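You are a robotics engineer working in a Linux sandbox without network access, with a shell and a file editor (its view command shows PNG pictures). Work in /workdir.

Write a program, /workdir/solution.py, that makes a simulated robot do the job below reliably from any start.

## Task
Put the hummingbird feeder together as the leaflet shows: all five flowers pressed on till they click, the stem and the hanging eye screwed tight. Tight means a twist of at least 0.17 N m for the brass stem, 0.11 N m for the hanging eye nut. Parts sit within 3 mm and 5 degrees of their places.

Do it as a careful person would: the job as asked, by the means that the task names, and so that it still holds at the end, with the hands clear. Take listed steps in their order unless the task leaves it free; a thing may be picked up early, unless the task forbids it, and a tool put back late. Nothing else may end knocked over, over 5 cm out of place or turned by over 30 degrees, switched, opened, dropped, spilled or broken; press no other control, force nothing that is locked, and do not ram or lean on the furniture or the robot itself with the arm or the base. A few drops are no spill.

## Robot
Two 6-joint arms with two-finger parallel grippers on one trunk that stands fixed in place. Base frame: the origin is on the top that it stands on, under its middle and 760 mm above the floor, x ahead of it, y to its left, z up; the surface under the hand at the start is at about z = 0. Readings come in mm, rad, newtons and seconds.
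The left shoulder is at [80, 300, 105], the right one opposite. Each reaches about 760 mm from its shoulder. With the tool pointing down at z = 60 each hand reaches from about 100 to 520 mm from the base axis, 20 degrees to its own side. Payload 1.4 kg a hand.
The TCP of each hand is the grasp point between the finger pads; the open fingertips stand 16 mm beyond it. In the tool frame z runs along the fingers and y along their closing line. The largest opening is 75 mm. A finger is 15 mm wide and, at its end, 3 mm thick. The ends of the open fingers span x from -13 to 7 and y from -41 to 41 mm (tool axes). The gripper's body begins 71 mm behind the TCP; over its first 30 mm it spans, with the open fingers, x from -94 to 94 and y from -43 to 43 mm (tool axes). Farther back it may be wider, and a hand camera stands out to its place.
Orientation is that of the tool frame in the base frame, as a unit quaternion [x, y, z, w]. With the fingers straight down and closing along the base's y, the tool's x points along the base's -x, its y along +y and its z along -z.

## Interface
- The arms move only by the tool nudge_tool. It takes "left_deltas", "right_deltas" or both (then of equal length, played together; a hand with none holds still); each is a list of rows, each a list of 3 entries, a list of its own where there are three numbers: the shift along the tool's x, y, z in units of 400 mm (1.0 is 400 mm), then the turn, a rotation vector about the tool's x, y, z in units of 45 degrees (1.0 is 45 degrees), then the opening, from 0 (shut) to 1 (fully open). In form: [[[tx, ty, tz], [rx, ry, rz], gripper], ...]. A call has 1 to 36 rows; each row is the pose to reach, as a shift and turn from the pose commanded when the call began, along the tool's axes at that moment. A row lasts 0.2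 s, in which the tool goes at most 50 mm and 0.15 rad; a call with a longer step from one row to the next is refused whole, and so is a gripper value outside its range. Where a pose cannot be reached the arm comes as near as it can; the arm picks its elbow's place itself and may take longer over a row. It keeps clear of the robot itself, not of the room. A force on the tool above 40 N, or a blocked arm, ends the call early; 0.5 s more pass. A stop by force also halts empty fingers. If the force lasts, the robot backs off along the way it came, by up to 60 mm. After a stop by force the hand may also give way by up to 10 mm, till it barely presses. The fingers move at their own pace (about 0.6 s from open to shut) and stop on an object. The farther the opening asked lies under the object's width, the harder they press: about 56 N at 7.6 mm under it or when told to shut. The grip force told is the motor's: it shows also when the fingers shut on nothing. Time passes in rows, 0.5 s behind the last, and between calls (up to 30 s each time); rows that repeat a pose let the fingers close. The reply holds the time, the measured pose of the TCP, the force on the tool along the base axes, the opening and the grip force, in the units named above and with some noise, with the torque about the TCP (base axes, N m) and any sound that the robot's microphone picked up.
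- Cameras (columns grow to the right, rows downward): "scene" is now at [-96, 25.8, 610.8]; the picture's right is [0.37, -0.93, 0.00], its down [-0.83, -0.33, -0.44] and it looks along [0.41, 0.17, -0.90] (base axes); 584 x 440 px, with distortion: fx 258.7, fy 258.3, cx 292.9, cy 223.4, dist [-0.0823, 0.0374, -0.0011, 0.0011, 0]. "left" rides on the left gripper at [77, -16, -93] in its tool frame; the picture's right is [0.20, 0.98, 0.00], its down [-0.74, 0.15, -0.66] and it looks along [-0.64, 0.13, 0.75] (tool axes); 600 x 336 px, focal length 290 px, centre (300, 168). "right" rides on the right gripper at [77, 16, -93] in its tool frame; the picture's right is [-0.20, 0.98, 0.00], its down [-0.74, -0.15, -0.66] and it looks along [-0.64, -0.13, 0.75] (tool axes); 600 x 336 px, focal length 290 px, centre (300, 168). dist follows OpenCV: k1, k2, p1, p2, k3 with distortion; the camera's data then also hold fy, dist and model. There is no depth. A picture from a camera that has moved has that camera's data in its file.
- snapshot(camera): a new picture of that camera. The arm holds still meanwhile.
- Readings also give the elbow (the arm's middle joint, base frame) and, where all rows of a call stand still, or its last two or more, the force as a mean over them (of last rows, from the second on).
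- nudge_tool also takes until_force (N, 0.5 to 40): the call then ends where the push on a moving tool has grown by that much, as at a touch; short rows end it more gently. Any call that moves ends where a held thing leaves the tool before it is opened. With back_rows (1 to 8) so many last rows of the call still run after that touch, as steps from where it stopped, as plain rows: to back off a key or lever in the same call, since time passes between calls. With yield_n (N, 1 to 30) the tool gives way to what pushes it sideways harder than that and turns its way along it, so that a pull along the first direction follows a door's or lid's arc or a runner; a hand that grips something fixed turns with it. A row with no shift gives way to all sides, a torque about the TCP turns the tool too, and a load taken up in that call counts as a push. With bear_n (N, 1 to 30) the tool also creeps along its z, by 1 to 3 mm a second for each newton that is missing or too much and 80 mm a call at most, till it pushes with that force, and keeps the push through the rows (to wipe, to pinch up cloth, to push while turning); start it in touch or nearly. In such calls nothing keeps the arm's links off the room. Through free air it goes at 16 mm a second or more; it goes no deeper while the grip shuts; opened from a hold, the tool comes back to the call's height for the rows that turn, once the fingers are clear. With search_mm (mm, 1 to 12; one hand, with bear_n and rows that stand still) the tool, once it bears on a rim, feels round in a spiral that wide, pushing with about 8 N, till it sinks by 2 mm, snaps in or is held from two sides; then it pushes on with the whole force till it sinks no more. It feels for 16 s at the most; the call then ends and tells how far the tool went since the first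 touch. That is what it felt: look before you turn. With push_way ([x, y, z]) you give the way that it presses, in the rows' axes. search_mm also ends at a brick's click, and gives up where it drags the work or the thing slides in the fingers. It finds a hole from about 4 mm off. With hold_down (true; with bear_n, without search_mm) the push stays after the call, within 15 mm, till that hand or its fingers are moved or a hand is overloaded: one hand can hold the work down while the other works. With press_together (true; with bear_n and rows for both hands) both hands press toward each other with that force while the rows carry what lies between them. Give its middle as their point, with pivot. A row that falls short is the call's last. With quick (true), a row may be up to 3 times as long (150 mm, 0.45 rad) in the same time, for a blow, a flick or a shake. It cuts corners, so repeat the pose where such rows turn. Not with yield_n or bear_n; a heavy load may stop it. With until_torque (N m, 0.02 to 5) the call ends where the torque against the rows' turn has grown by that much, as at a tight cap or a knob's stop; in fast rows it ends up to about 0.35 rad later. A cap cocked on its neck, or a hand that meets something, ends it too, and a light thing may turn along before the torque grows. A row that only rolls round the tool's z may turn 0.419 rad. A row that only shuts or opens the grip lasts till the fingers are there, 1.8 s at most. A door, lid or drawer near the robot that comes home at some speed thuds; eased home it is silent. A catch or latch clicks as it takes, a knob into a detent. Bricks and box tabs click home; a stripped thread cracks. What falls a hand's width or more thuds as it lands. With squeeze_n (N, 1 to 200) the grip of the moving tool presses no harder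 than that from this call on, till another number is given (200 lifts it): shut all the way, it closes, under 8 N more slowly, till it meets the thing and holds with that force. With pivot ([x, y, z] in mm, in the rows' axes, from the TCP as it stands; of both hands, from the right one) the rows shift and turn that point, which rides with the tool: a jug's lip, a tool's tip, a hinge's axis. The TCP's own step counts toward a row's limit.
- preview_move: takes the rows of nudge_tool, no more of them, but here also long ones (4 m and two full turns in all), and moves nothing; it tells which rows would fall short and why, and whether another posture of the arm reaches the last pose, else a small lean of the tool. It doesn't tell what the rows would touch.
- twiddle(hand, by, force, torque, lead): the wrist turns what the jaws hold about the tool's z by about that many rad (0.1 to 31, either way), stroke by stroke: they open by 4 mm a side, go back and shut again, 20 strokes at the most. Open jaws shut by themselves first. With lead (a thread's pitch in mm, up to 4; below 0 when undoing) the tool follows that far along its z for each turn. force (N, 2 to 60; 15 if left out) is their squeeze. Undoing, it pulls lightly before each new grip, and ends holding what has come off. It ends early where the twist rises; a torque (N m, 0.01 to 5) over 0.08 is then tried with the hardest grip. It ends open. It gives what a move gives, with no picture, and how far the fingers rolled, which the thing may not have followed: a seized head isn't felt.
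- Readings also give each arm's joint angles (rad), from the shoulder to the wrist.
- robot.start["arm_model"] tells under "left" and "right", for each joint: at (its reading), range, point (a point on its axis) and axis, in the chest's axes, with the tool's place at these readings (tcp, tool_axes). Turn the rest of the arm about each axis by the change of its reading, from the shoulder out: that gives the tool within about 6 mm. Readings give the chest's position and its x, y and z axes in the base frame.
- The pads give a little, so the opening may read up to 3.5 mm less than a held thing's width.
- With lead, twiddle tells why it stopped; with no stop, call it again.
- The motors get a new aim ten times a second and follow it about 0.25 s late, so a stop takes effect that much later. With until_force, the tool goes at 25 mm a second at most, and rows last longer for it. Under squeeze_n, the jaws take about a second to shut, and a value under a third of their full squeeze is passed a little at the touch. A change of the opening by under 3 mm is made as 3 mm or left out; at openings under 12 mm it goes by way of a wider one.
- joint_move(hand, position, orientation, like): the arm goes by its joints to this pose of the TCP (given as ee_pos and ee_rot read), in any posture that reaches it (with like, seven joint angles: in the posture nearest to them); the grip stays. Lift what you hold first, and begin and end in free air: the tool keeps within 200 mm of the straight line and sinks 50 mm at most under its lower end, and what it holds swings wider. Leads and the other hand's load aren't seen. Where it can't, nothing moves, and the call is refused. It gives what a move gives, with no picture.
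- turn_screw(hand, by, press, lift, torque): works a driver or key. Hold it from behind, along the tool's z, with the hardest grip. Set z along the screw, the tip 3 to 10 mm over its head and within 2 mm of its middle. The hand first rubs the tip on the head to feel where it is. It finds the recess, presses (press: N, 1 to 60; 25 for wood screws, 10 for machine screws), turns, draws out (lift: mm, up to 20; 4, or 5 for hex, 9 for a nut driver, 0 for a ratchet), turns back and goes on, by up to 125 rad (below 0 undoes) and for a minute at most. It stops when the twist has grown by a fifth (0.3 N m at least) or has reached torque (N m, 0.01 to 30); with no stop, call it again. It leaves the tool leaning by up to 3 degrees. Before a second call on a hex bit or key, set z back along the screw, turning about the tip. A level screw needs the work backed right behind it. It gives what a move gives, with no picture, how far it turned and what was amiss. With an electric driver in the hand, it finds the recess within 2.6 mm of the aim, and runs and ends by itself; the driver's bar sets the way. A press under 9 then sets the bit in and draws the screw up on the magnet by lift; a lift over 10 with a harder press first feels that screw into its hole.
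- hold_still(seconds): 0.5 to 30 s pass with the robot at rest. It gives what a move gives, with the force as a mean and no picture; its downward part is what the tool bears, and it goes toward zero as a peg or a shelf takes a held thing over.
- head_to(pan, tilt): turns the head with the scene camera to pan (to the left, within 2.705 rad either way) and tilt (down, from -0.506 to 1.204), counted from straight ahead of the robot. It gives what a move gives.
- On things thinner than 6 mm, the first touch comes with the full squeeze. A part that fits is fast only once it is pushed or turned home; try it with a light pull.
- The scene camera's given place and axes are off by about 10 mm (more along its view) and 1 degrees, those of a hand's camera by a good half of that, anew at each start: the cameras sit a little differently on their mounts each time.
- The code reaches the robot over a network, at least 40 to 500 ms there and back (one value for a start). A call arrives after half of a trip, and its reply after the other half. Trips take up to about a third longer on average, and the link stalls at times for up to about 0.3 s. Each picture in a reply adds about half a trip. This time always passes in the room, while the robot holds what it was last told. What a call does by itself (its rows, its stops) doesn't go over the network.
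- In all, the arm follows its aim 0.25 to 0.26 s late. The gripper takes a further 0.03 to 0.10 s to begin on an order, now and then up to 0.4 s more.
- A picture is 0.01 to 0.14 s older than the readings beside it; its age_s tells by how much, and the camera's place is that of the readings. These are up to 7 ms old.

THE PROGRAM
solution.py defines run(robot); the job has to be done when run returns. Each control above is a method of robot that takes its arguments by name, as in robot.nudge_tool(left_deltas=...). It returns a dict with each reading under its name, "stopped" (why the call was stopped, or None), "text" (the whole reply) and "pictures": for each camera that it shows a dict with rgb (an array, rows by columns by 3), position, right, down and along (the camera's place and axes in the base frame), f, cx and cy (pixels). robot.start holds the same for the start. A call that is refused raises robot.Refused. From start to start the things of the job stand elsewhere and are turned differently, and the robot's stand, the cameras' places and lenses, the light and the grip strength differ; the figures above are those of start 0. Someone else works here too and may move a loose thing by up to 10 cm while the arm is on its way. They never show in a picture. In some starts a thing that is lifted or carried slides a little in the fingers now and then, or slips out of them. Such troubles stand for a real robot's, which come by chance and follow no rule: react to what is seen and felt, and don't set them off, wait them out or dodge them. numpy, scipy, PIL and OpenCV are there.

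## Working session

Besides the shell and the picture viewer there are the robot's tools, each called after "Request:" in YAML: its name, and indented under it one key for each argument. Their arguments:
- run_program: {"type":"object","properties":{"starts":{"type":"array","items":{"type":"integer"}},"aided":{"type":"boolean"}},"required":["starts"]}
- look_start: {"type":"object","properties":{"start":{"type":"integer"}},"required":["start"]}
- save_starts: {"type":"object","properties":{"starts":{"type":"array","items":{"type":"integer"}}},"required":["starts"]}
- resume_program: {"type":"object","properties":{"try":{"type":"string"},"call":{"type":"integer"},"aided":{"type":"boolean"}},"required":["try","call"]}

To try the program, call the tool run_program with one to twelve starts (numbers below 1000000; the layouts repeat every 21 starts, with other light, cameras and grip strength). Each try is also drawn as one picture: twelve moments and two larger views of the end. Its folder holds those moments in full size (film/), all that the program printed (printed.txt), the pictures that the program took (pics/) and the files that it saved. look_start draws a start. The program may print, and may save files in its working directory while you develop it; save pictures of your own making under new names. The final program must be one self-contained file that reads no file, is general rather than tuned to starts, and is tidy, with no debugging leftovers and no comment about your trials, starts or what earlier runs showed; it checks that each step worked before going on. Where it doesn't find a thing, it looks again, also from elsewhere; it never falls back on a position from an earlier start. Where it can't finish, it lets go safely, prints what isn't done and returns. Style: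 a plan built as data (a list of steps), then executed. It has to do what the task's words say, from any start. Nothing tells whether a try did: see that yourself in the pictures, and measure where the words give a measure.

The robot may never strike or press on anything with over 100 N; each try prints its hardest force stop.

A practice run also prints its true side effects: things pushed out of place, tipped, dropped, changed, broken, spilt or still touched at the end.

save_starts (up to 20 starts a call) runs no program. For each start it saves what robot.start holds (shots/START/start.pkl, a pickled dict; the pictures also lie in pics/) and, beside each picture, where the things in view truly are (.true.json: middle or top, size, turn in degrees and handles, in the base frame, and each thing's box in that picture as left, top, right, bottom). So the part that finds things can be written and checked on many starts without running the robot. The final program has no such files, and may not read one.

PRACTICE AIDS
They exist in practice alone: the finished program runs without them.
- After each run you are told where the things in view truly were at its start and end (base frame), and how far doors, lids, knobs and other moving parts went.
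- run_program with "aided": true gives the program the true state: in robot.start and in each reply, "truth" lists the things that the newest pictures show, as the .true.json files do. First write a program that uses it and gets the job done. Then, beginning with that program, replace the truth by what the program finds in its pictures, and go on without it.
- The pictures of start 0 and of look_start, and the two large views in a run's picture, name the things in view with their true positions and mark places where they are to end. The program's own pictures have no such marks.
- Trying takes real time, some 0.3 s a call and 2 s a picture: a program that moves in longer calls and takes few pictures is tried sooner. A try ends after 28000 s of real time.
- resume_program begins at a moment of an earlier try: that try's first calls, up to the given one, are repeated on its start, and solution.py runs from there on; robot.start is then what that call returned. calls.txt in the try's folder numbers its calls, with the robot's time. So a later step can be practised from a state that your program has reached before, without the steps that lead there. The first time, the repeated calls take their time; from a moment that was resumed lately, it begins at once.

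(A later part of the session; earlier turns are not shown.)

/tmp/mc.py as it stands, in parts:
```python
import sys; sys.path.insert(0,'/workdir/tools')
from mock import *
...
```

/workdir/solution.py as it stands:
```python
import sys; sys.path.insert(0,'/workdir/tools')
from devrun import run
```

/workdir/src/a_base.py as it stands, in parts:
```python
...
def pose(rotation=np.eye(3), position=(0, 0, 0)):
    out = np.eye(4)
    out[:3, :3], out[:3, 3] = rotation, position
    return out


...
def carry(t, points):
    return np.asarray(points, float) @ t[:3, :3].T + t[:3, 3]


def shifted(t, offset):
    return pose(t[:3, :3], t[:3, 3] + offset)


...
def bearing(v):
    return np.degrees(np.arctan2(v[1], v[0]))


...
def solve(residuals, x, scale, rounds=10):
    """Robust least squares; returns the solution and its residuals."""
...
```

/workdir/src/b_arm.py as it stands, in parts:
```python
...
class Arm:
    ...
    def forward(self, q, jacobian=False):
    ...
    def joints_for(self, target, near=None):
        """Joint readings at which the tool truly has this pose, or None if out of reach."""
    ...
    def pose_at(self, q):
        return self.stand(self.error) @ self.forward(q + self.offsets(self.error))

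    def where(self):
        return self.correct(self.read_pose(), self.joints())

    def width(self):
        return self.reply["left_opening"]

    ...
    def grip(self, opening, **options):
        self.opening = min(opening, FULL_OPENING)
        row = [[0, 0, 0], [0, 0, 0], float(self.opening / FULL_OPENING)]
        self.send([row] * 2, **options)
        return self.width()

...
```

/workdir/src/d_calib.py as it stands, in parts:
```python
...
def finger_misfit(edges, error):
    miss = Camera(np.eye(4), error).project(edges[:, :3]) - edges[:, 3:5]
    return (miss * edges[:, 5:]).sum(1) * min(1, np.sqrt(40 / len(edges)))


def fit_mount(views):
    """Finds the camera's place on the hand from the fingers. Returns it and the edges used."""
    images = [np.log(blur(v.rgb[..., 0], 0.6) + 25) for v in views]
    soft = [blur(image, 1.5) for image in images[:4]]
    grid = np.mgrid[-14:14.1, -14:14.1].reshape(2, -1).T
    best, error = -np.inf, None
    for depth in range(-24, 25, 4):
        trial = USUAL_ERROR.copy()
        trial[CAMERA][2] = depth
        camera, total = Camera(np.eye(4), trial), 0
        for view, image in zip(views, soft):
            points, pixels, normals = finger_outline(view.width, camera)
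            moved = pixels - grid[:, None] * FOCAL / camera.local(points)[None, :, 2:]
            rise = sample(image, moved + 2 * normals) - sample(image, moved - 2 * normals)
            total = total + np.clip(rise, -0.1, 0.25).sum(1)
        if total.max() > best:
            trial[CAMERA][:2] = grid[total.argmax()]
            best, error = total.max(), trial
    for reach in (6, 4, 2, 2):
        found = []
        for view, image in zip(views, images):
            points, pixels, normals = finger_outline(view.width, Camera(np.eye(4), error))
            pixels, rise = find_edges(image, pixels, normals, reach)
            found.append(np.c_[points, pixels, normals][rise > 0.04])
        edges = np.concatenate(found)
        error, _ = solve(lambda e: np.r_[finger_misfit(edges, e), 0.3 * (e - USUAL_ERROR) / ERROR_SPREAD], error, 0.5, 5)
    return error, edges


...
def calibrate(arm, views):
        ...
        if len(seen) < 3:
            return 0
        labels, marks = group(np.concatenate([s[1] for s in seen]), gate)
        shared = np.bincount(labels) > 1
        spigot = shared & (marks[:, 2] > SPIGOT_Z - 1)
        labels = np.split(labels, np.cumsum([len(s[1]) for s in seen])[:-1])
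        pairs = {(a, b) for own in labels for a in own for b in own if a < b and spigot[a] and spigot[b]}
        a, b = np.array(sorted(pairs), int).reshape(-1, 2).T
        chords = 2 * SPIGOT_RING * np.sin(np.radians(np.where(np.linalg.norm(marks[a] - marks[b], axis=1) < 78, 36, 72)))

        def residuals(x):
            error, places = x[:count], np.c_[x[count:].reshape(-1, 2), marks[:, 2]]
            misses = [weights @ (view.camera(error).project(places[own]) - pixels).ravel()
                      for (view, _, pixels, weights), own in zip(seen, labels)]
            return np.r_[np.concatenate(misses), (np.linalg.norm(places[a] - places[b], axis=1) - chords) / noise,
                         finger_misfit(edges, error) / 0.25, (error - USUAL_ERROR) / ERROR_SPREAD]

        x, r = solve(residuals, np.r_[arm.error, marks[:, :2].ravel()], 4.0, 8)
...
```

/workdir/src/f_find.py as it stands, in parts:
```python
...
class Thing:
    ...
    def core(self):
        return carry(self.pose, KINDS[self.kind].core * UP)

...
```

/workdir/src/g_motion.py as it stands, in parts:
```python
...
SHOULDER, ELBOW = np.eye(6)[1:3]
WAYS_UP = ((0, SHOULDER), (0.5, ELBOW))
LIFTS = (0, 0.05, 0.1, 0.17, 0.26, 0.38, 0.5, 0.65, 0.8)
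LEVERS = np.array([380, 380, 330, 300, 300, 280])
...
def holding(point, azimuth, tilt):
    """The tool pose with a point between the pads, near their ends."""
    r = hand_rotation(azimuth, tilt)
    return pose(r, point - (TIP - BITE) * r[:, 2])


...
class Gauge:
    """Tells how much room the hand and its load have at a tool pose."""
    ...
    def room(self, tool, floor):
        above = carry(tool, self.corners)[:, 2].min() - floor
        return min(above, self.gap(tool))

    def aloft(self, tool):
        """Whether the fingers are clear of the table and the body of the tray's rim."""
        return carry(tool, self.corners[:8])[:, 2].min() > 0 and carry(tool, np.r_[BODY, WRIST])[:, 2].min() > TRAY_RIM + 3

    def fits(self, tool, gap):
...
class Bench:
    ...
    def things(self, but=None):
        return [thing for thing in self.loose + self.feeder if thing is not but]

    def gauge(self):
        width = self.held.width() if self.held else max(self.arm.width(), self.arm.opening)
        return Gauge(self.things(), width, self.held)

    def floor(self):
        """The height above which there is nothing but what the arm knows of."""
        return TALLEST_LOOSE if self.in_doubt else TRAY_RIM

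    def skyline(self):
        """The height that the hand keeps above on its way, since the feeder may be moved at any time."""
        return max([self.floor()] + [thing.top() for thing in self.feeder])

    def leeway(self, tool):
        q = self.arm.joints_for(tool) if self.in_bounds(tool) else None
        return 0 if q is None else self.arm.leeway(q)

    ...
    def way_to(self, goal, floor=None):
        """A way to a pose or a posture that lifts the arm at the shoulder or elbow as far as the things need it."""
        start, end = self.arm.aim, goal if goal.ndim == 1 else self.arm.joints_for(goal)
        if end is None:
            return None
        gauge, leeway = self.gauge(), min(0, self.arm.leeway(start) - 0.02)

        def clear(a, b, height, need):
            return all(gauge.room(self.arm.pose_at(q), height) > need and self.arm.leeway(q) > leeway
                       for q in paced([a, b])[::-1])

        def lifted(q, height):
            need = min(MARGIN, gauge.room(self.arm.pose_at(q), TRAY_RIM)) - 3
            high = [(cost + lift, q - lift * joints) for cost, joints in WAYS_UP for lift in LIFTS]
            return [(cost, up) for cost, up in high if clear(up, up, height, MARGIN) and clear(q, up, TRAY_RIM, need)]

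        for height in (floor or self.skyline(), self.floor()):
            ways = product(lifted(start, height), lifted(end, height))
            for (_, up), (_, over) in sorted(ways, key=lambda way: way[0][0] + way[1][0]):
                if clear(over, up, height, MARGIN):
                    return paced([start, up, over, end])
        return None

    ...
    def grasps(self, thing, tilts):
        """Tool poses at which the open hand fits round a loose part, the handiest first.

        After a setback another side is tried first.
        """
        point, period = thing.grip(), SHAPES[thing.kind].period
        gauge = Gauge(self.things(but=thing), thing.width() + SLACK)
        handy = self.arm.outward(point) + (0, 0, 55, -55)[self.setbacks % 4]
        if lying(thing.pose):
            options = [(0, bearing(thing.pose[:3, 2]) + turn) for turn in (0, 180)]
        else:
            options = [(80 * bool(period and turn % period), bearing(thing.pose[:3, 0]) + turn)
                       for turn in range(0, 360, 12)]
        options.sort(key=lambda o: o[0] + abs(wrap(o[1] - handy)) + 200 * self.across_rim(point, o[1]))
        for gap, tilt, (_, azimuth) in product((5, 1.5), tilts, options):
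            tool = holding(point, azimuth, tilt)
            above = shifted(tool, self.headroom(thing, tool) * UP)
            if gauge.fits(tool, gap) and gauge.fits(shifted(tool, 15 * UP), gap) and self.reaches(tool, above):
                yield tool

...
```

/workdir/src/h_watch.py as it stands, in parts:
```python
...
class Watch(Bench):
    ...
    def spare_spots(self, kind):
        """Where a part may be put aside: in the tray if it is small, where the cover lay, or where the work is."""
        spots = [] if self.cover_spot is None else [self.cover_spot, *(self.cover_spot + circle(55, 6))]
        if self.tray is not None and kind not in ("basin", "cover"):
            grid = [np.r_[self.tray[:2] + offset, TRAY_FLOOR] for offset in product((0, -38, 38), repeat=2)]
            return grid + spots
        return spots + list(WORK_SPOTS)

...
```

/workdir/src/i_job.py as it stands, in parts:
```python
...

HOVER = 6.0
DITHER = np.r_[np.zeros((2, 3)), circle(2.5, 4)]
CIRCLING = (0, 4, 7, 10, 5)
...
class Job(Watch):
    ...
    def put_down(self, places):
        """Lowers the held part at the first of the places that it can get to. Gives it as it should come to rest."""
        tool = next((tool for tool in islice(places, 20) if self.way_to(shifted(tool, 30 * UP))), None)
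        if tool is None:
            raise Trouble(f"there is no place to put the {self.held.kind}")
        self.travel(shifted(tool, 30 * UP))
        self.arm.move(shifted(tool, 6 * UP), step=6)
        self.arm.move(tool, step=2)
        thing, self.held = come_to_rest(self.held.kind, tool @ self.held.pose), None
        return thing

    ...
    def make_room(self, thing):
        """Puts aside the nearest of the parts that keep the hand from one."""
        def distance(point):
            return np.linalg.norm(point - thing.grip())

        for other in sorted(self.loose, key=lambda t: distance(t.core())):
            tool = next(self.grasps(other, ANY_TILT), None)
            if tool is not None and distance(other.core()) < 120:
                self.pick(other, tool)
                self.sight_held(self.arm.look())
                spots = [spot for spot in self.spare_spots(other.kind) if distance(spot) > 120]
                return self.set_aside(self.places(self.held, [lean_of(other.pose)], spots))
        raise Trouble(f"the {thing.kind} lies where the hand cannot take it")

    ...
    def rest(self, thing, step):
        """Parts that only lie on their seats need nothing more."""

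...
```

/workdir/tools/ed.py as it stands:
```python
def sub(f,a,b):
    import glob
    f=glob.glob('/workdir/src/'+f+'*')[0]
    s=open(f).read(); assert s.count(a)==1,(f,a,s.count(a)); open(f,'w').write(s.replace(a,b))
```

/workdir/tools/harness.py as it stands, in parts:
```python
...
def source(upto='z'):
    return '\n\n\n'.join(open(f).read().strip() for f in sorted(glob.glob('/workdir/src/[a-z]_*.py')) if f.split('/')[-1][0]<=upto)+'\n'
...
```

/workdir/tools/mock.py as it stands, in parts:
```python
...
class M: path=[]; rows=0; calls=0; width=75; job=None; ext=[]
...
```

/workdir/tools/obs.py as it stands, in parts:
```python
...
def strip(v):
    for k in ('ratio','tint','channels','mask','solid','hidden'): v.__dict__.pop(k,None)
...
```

```bash
cd /workdir; export OMP_NUM_THREADS=1 OPENBLAS_NUM_THREADS=1
cat >> /tmp/mc.py <<'E'
if len(sys.argv)>5:
    print('things',[(t.kind,t.core().round()) for t in j.loose],'tray',j.tray)
    if j.held or 'free way' in M.txt:
        g=j.gauge(); q=j.arm.aim; print('q',q,'leeway',j.arm.leeway(q),'lim',j.arm.limits.T)
        for joints in (SHOULDER,ELBOW):
            print([(l,round(g.room(j.arm.pose_at(q-l*joints),TRAY_RIM)),round(g.gap(j.arm.pose_at(q-l*joints))),round(j.arm.leeway(q-l*joints),2)) for l in LIFTS])
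    else:
      g=Gauge(j.things(but=th),th.width()+SLACK)
      for turn in (0,180):
        for tilt in (-24,-12,0,12,24,33):
            tool=holding(th.grip(),bearing(th.pose[:3,2])+turn,tilt)
            body=carry(tool,BODY); fore=(np.r_[body[::2],carry(tool,WRIST)]@INTO_LEAFLET).max()/INTO_LEAFLET[0]
            q=j.arm.joints_for(tool)
            print(turn,tilt,'gap %.1f aloft %s fore-tray %.0f'%(g.gap(tool),g.aloft(tool),fore-j.tray[0]),None if q is None else round(j.arm.leeway(q),2))
E
(python3 /tmp/mc.py flower tray "(26,)" 0 1;python3 /tmp/mc.py flower tray "(101,)" 0 1; python3 /tmp/mc.py stem tray "(103,)" 0 1) > /tmp/o1.txt 2>&1 & (python3 /tmp/mc.py flower tray "(61,)" 0 1; python3 /tmp/mc.py stem tray "(156,)" 0 1;python3 /tmp/mc.py nut tray "(66,)" 0 1) > /tmp/o2.txt 2>&1; wait; cat /tmp/o1.txt /tmp/o2.txt | sed 's/np.float64//g'
```

```text
26 240 flower l 180 grip [267. 136.] yaw 197  | flower az+32 t+35 TROUBLE there is no place to put the flower[('fetch', 95), ('stand_up', 83), ('set_aside', 45), ('pd', 10), ('put_down', 37)] 23s
bad 1 of 1
things [('cup', array([300., 240.,  18.])), ('stem', array([300., 142.,  12.])), ('nut', array([230., 140.,  11.]))] tray [234.  200.5  14.5]
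q [ 0.82 -0.32  2.42  0.55  1.94  0.62] leeway 0.6315150446906892 lim [[-2.58 -1.54  0.03 -1.54  0.03 -2.06]
 [ 3.02  2.06  3.05  1.54  3.11  2.06]]
[(0, 9, 9, (0.63)), (0.05, 8, 8, (0.63)), (0.1, 4, 4, (0.63)), (0.17, 12, 12, (0.63)), (0.26, 11, 11, (0.63)), (0.38, 30, 30, (0.63)), (0.5, 55, 55, (0.63)), (0.65, 72, 72, (0.56)), (0.8, 93, 93, (0.41))]
[(0, 9, 9, (0.63)), (0.05, 3, 3, (0.68)), (0.1, 5, 5, (0.73)), (0.17, 24, 24, (0.8)), (0.26, 44, 44, (0.89)), (0.38, 73, 73, (0.98)), (0.5, 91, 91, (0.98)), (0.65, 100, 100, (0.98)), (0.8, 100, 100, (0.98))]
101 340 flower l 66 grip [418. 173.] yaw 332  | stem az-47 t+0 put l0 [296 201] | cup az-38 t+0 put l0 [315 430] | nut az+31 t+0 put l0 [370 430] TROUBLE the flower lies where the hand cannot take it[('fetch', 95), ('stand_up', 75), ('make_room', 69)] 5s
bad 1 of 1
things [('flower', array([414., 175.,  18.])), ('stem', array([296., 201.,  12.])), ('cup', array([315., 430.,  14.])), ('nut', array([370., 430.,   7.]))] tray [334.  200.5  14.5]
0 -24 gap 53.4 aloft True fore-tray 211 None
0 -12 gap 37.6 aloft True fore-tray 180 0.07
0 0 gap 24.2 aloft True fore-tray 152 0.4
0 12 gap 4.8 aloft True fore-tray 129 0.7
0 24 gap -15.5 aloft True fore-tray 105 1.01
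0 33 gap -19.9 aloft True fore-tray 86 0.92
180 -24 gap -15.5 aloft True fore-tray 105 None
180 -12 gap 4.8 aloft True fore-tray 129 None
180 0 gap 24.2 aloft True fore-tray 152 None
180 12 gap 37.6 aloft True fore-tray 173 None
180 24 gap 50.4 aloft True fore-tray 190 None
180 33 gap 72.8 aloft True fore-tray 200 None
103 340 stem l 92 grip [354. 148.] yaw 238  | cup az-38 t+0 put l0 [315 430] TROUBLE the stem lies where the hand cannot take it[('fetch', 95), ('stand_up', 75), ('make_room', 69)] 4s
bad 1 of 1
things [('nut', array([330., 140.,  11.])), ('stem', array([380., 190.,  17.])), ('cup', array([315., 430.,  14.]))] tray [334.  200.5  14.5]
0 -24 gap -5.5 aloft True fore-tray 41 0.58
0 -12 gap -4.6 aloft True fore-tray 57 0.59
0 0 gap -4.0 aloft True fore-tray 74 0.54
0 12 gap -1.8 aloft True fore-tray 89 0.43
0 24 gap -1.0 aloft True fore-tray 103 0.3
0 33 gap -0.7 aloft True fore-tray 112 0.19
180 -24 gap 0.7 aloft True fore-tray 111 0.48
180 -12 gap 0.9 aloft True fore-tray 89 0.54
180 0 gap 1.0 aloft True fore-tray 74 0.58
180 12 gap 0.8 aloft True fore-tray 57 0.59
180 24 gap -0.0 aloft True fore-tray 41 0.48
180 33 gap -3.2 aloft True fore-tray 29 0.38
61 340 flower l 66 grip [367. 148.] yaw 206  | flower az-127 t-26 TROUBLE there is no place to put the flower[('fetch', 95), ('stand_up', 83), ('set_aside', 45), ('pd', 10), ('put_down', 37)] 18s
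bad 1 of 1
things [('cup', array([400., 240.,  18.])), ('stem', array([400., 142.,  12.])), ('nut', array([330., 140.,  11.]))] tray [334.  200.5  14.5]
q [ 0.78  0.1   2.14  0.75  1.99 -1.93] leeway 0.12825404899419035 lim [[-2.58 -1.54  0.03 -1.54  0.03 -2.06]
 [ 3.02  2.06  3.05  1.54  3.11  2.06]]
[(0, 8, 8, (0.13)), (0.05, 3, 3, (0.13)), (0.1, 8, 8, (0.13)), (0.17, 9, 9, (0.13)), (0.26, 20, 20, (0.13)), (0.38, 58, 58, (0.13)), (0.5, 95, 95, (0.13)), (0.65, 100, 100, (0.13)), (0.8, 100, 100, (0.13))]
[(0, 8, 8, (0.13)), (0.05, -4, -4, (0.13)), (0.1, 0, 0, (0.13)), (0.17, 6, 6, (0.13)), (0.26, 36, 36, (0.13)), (0.38, 78, 78, (0.13)), (0.5, 100, 100, (0.13)), (0.65, 100, 100, (0.13)), (0.8, 100, 100, (0.13))]
156 240 stem l 92 grip [209. 118.] yaw 2  | stem az-127 t-12 TROUBLE there is no free way[('fetch', 95), ('stand_up', 76), ('pick', 6), ('pick', 209), ('travel', 138)] 3s
bad 1 of 1
things [('cup', array([300., 240.,  18.])), ('nut', array([230., 140.,  11.])), ('stem', array([159., 117.,  17.]))] tray [234.  200.5  14.5]
q [ 0.97 -0.16  2.15  1.19  1.39 -1.8 ] leeway 0.262698147485928 lim [[-2.58 -1.54  0.03 -1.54  0.03 -2.06]
 [ 3.02  2.06  3.05  1.54  3.11  2.06]]
[(0, 27, 27, (0.26)), (0.05, 30, 30, (0.26)), (0.1, 34, 34, (0.26)), (0.17, 45, 45, (0.26)), (0.26, 62, 62, (0.26)), (0.38, 84, 84, (0.26)), (0.5, 100, 100, (0.26)), (0.65, 100, 100, (0.26)), (0.8, 100, 100, (0.26))]
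[(0, 27, 27, (0.26)), (0.05, 27, 27, (0.26)), (0.1, 35, 35, (0.26)), (0.17, 50, 50, (0.26)), (0.26, 67, 67, (0.26)), (0.38, 100, 100, (0.26)), (0.5, 100, 100, (0.26)), (0.65, 100, 100, (0.26)), (0.8, 100, 100, (0.26))]
66 240 nut l 109 grip [154. 225.] yaw 249  TROUBLE the nut lies where the hand cannot take it[('fetch', 95), ('stand_up', 75), ('make_room', 69)] 0s
bad 1 of 1
things [('nut', array([155., 227.,  23.]))] tray [234.  200.5  14.5]
0 -24 gap 37.0 aloft True fore-tray -68 None
0 -12 gap 48.9 aloft True fore-tray -55 None
0 0 gap 59.2 aloft True fore-tray -42 None
0 12 gap 75.0 aloft True fore-tray -29 None
0 24 gap 100.0 aloft True fore-tray -17 None
0 33 gap 100.0 aloft True fore-tray -9 None
180 -24 gap 100.0 aloft True fore-tray -10 None
180 -12 gap 78.0 aloft True fore-tray -27 None
180 0 gap 62.2 aloft True fore-tray -42 None
180 12 gap 48.9 aloft True fore-tray -55 None
180 24 gap 40.3 aloft True fore-tray -68 None
180 33 gap 30.6 aloft True fore-tray -76 None
```

```bash
cd /workdir; python3 - <<'E'
import sys; sys.path.insert(0,'/workdir/tools')
from ed import *
sub('g_','''            high = [(cost + lift, q - lift * joints) for cost, joints in WAYS_UP for lift in LIFTS]
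''','''            ways_up = SHOULDER, ELBOW, np.linalg.pinv(self.arm.forward(q, True)[1])[:, 2] * -300
            high = [(i / 2 + lift, q - lift * joints) for i, joints in enumerate(ways_up) for lift in LIFTS]
''')
sub('g_','''WAYS_UP = ((0, SHOULDER), (0.5, ELBOW))
''','')
sub('g_','''that lifts the arm at the shoulder or elbow as far as the things need it."""''','''that lifts the hand, at the shoulder, at the elbow or straight, as needed."""''')
sub('g_','''        After a setback another side is tried first.''','''        After a setback another side is tried first, and less room will do.''')
sub('g_','''product((5, 1.5), tilts, options)''','''product((5, max(1.5 - self.setbacks, -2)), tilts, options)''')
sub('i_','''distance(other.core()) < 120:''','''distance(other.core()) < ELBOW_ROOM:''')
sub('i_','''if distance(spot) > 120]''','''if distance(spot) > ELBOW_ROOM]''')
sub('i_','''HOVER = 6.0
''','''HOVER, ELBOW_ROOM = 6.0, 170.0
''')
sub('i_','''        """Lowers the held part at the first of the places that it can get to. Gives it as it should come to rest."""
        tool = next((tool for tool in islice(places, 20) if self.way_to(shifted(tool, 30 * UP))), None)''','''        """Lowers the held part at the first of the places that it can get to. Gives it as it should come to rest."""
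        tool = next((tool for tool in islice(places, 8) if self.way_to(shifted(tool, 30 * UP))), None)''')
E
export OMP_NUM_THREADS=1 OPENBLAS_NUM_THREADS=1
(python3 /tmp/mc.py flower tray "(26,61,101)" 0;  python3 /tmp/mc.py stem tray "(103,156)" 0; timeout 400 python3 /tmp/mc.py flower tray "range(160,240)" 4) > /tmp/o1.txt 2>&1 & (timeout 450 python3 /tmp/mc.py stem tray "range(220,330)" 4) > /tmp/o2.txt 2>&1; wait; cat /tmp/o1.txt /tmp/o2.txt | sed 's/np.float64//g'
```

```text
26 240 flower l 180 grip [267. 136.] yaw 197  | flower az+32 t+35 put l104 [196 238] | flower az+78 t+26 put l0 [196 238] | flower az+52 t+12 10s
61 340 flower l 66 grip [367. 148.] yaw 206  | flower az-127 t-26 TROUBLE there is no place to put the flower[('fetch', 95), ('stand_up', 83), ('set_aside', 45), ('pd', 10), ('put_down', 37)] 11s
101 340 flower l 66 grip [418. 173.] yaw 332  | stem az-47 t+0 put l0 [315 430] | flower az-8 t+24 put l66 [334 201] | flower az-92 t+26 put l0 [296 238] | flower az+0 t+12 8s
bad 1 of 3
103 340 stem l 92 grip [354. 148.] yaw 238  | cup az-38 t+0 put l0 [315 430] TROUBLE the stem lies where the hand cannot take it[('fetch', 95), ('stand_up', 75), ('make_room', 69)] 4s
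156 240 stem l 92 grip [209. 118.] yaw 2  | stem az-127 t-12 put l92 [248 277] | stem az+94 t+31 put l1 [196 162] | stem az+3 t+12 17s
bad 1 of 2
204 290 flower l 66 grip [316. 142.] yaw 292  | stem az+5 t+0 put l0 [265 430] | nut az+48 t+0 TROUBLE there is no place to put the nut[('fetch', 95), ('stand_up', 75), ('make_room', 68), ('set_aside', 45), ('pd', 10), ('put_down', 37)] 4s
223 340 flower l 180 grip [375. 164.] yaw 148  | flower az-9 t+35 TROUBLE there is no place to put the flower[('fetch', 95), ('stand_up', 83), ('set_aside', 45), ('pd', 10), ('put_down', 37)] 12s
```

```bash
cd /workdir; python3 - <<'E'
import sys; sys.path.insert(0,'/workdir/tools')
from ed import *
sub('g_','''        def lifted(q, height):
            need = min(MARGIN, gauge.room(self.arm.pose_at(q), TRAY_RIM)) - 3
''','''        def lifted(q, height, share):
            need = share * min(MARGIN, gauge.room(self.arm.pose_at(q), TRAY_RIM)) - 3
''')
sub('g_','''        for height in (floor or self.skyline(), self.floor()):
            ways = product(lifted(start, height), lifted(end, height))
''','''        for height, share in ((floor or self.skyline(), 1), (self.floor(), 1), (self.floor(), 0.5)):
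            ways = product(lifted(start, height, share), lifted(end, height, share))
''')
sub('i_','''                spots = [spot for spot in self.spare_spots(other.kind) if distance(spot) > ELBOW_ROOM]
''','''                spots = sorted(self.spare_spots(other.kind), key=lambda spot: -min(distance(spot), ELBOW_ROOM))
''')
E
export OMP_NUM_THREADS=1 OPENBLAS_NUM_THREADS=1
(python3 /tmp/mc.py flower tray "(61,204)" 0 1) > /tmp/o1.txt 2>&1 & (python3 /tmp/mc.py flower tray "(223,)" 0 1) > /tmp/o2.txt 2>&1; wait; cat /tmp/o1.txt /tmp/o2.txt | sed 's/np.float64//g' | cut -c1-300
```

```text
61 340 flower l 66 grip [367. 148.] yaw 206  | flower az-127 t-26 put l0 [334 200] | flower az-0 t+12 7s
204 290 flower l 66 grip [316. 142.] yaw 292  | stem az+5 t+0 put l0 [265 430] | nut az+48 t+0 put l0 [246 239] | flower az-36 t-20 put l10 [282 202] | flower az-0 t+12 10s
bad 0 of 2
things [('cup', array([350., 240.,  18.])), ('stem', array([265., 430.,   8.])), ('nut', array([246., 239.,  11.]))] tray [284.  200.5  14.5]
q [ 0.41 -0.11  2.18  0.87  1.56 -0.  ] leeway 0.5823051624476957 lim [[-2.58 -1.54  0.03 -1.54  0.03 -2.06]
 [ 3.02  2.06  3.05  1.54  3.11  2.06]]
[(0, 20, 28, (0.58)), (0.05, 31, 35, (0.58)), (0.1, 41, 41, (0.57)), (0.17, 52, 52, (0.57)), (0.26, 66, 66, (0.56)), (0.38, 84, 84, (0.54)), (0.5, 100, 100, (0.52)), (0.65, 100, 100, (0.5)), (0.8, 100, 100, (0.47))]
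[(0, 20, 28, (0.58)), (0.05, 33, 34, (0.67)), (0.1, 41, 41, (0.67)), (0.17, 50, 50, (0.67)), (0.26, 65, 65, (0.67)), (0.38, 97, 97, (0.67)), (0.5, 100, 100, (0.67)), (0.65, 100, 100, (0.67)), (0.8, 100, 100, (0.67))]
223 340 flower l 180 grip [375. 164.] yaw 148  | flower az-9 t+35 put l104 [334 238] | flower az+77 t+26 put l0 [296 238] | flower az-0 t+12 10s
bad 0 of 1
things [('cup', array([400., 240.,  18.])), ('stem', array([400., 142.,  12.])), ('nut', array([330., 140.,  11.]))] tray [334.  200.5  14.5]
q [ 0.25 -0.1   2.17  0.86  1.57 -0.  ] leeway 0.5961063615623411 lim [[-2.58 -1.54  0.03 -1.54  0.03 -2.06]
 [ 3.02  2.06  3.05  1.54  3.11  2.06]]
[(0, 20, 53, (0.6)), (0.05, 31, 64, (0.59)), (0.1, 42, 66, (0.59)), (0.17, 57, 72, (0.58)), (0.26, 77, 79, (0.57)), (0.38, 100, 100, (0.56)), (0.5, 100, 100, (0.54)), (0.65, 100, 100, (0.51)), (0.8, 100, 100, (0.49))]
[(0, 20, 53, (0.6)), (0.05, 33, 59, (0.67)), (0.1, 46, 50, (0.67)), (0.17, 58, 58, (0.67)), (0.26, 52, 52, (0.67)), (0.38, 62, 62, (0.67)), (0.5, 78, 78, (0.67)), (0.65, 100, 100, (0.67)), (0.8, 100, 100, (0.67))]
```

```bash
cd /workdir; cat > tools/make.py <<'E'
import sys,re,ast; sys.path.insert(0,'/workdir/tools')
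from harness import source
s=source(); open('/workdir/solution.py','w').write(s); t=ast.parse(s)
for i,l in enumerate(s.split('\n'),1):
    if len(l)>120: print('long',i,len(l),l.strip()[:90])
names=set()
for n in ast.walk(t):
    if isinstance(n,(ast.FunctionDef,ast.ClassDef)): names.add(n.name)
    if isinstance(n,ast.Name) and isinstance(n.ctx,ast.Store): names.add(n.id)
    if isinstance(n,ast.alias): names.add(n.asname or n.name)
    if isinstance(n,ast.arg): names.add(n.arg)
    if isinstance(n,ast.Attribute) and isinstance(n.ctx,ast.Store): names.add(n.attr)
print('unused',[n for n in names if len(re.findall(r'\b'+n+r'\b',s))<2], len(s.split('\n')),'lines')
E
python3 tools/make.py; python3 -m pyflakes solution.py 2>&1 | head; cat /tmp/tf.sh
```

```text
long 578 121 error, _ = solve(lambda e: np.r_[finger_misfit(edges, e), 0.3 * (e - USUAL_ERROR) / ERROR_
long 636 121 chords = 2 * SPIGOT_RING * np.sin(np.radians(np.where(np.linalg.norm(marks[a] - marks[b], 
long 1074 123 return carry(tool, self.corners[:8])[:, 2].min() > 0 and carry(tool, np.r_[BODY, WRIST])[:
unused ['run'] 1828 lines
python3.13: No module named pyflakes
cd /workdir; python3 tools/tfind.py 27:1 27:2 27:4 28:9 28:0 30:2 > /tmp/r1.txt 2>&1 & python3 tools/tfind.py 28:14 28:16 28:17 28:19 30:7 > /tmp/r2.txt 2>&1; wait; cat /tmp/r1.txt /tmp/r2.txt
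```

```bash
cd /workdir; python3 - <<'E'
import sys; sys.path.insert(0,'/workdir/tools')
from ed import *
sub('d_','''        error, _ = solve(lambda e: np.r_[finger_misfit(edges, e), 0.3 * (e - USUAL_ERROR) / ERROR_SPREAD], error, 0.5, 5)
''','''        error, _ = solve(lambda e: np.r_[finger_misfit(edges, e), 0.3 * oddness(e)], error, 0.5, 5)
''')
sub('d_','''finger_misfit(edges, error) / 0.25, (error - USUAL_ERROR) / ERROR_SPREAD]''','''finger_misfit(edges, error) / 0.25, oddness(error)]''')
sub('d_','''def fit_mount(views):''','''def oddness(error):
    return (error - USUAL_ERROR) / ERROR_SPREAD


def fit_mount(views):''')
sub('d_','''        chords = 2 * SPIGOT_RING * np.sin(np.radians(np.where(np.linalg.norm(marks[a] - marks[b], axis=1) < 78, 36, 72)))
''','''        neighbours = np.linalg.norm(marks[a] - marks[b], axis=1) < 78
        chords = 2 * SPIGOT_RING * np.sin(np.radians(np.where(neighbours, 36, 72)))
''')
sub('g_','''        return carry(tool, self.corners[:8])[:, 2].min() > 0 and carry(tool, np.r_[BODY, WRIST])[:, 2].min() > TRAY_RIM + 3
''','''        fingers, body = (carry(tool, points)[:, 2].min() for points in (self.corners[:8], np.r_[BODY, WRIST]))
        return fingers > 0 and body > TRAY_RIM + 3
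''')
E
python3 tools/make.py; export OMP_NUM_THREADS=1; python3 tools/mock.py "((340,None),(240,(60,-60)))" 2>&1 | tail -30
```

```text
unused ['run'] 1834 lines
== 340 None
basin rows 71 calls 14 cpu 2.1
cover rows 338 calls 56 cpu 14.5
   sweep [ 100. -100.] tilt 12 stem rows 374 calls 60 cpu 17.7
cup rows 395 calls 64 cpu 19.7
   sweep [ 55. -55.] tilt 12 nut rows 389 calls 62 cpu 20.7
extent [  67.97 -186.54   -4.91] [472.59 512.78 130.  ]
== 240 (60, -60)
basin rows 74 calls 14 cpu 2.2
cover rows 340 calls 56 cpu 15.2
   sweep [ 55. -55.] tilt 12 stem rows 334 calls 58 cpu 17.3
cup rows 381 calls 60 cpu 16.6
   sweep [ 55. -55.] tilt 25 nut rows 363 calls 58 cpu 17.2
extent [  52.72 -186.26   -4.91] [426.65 517.27 130.  ]
```

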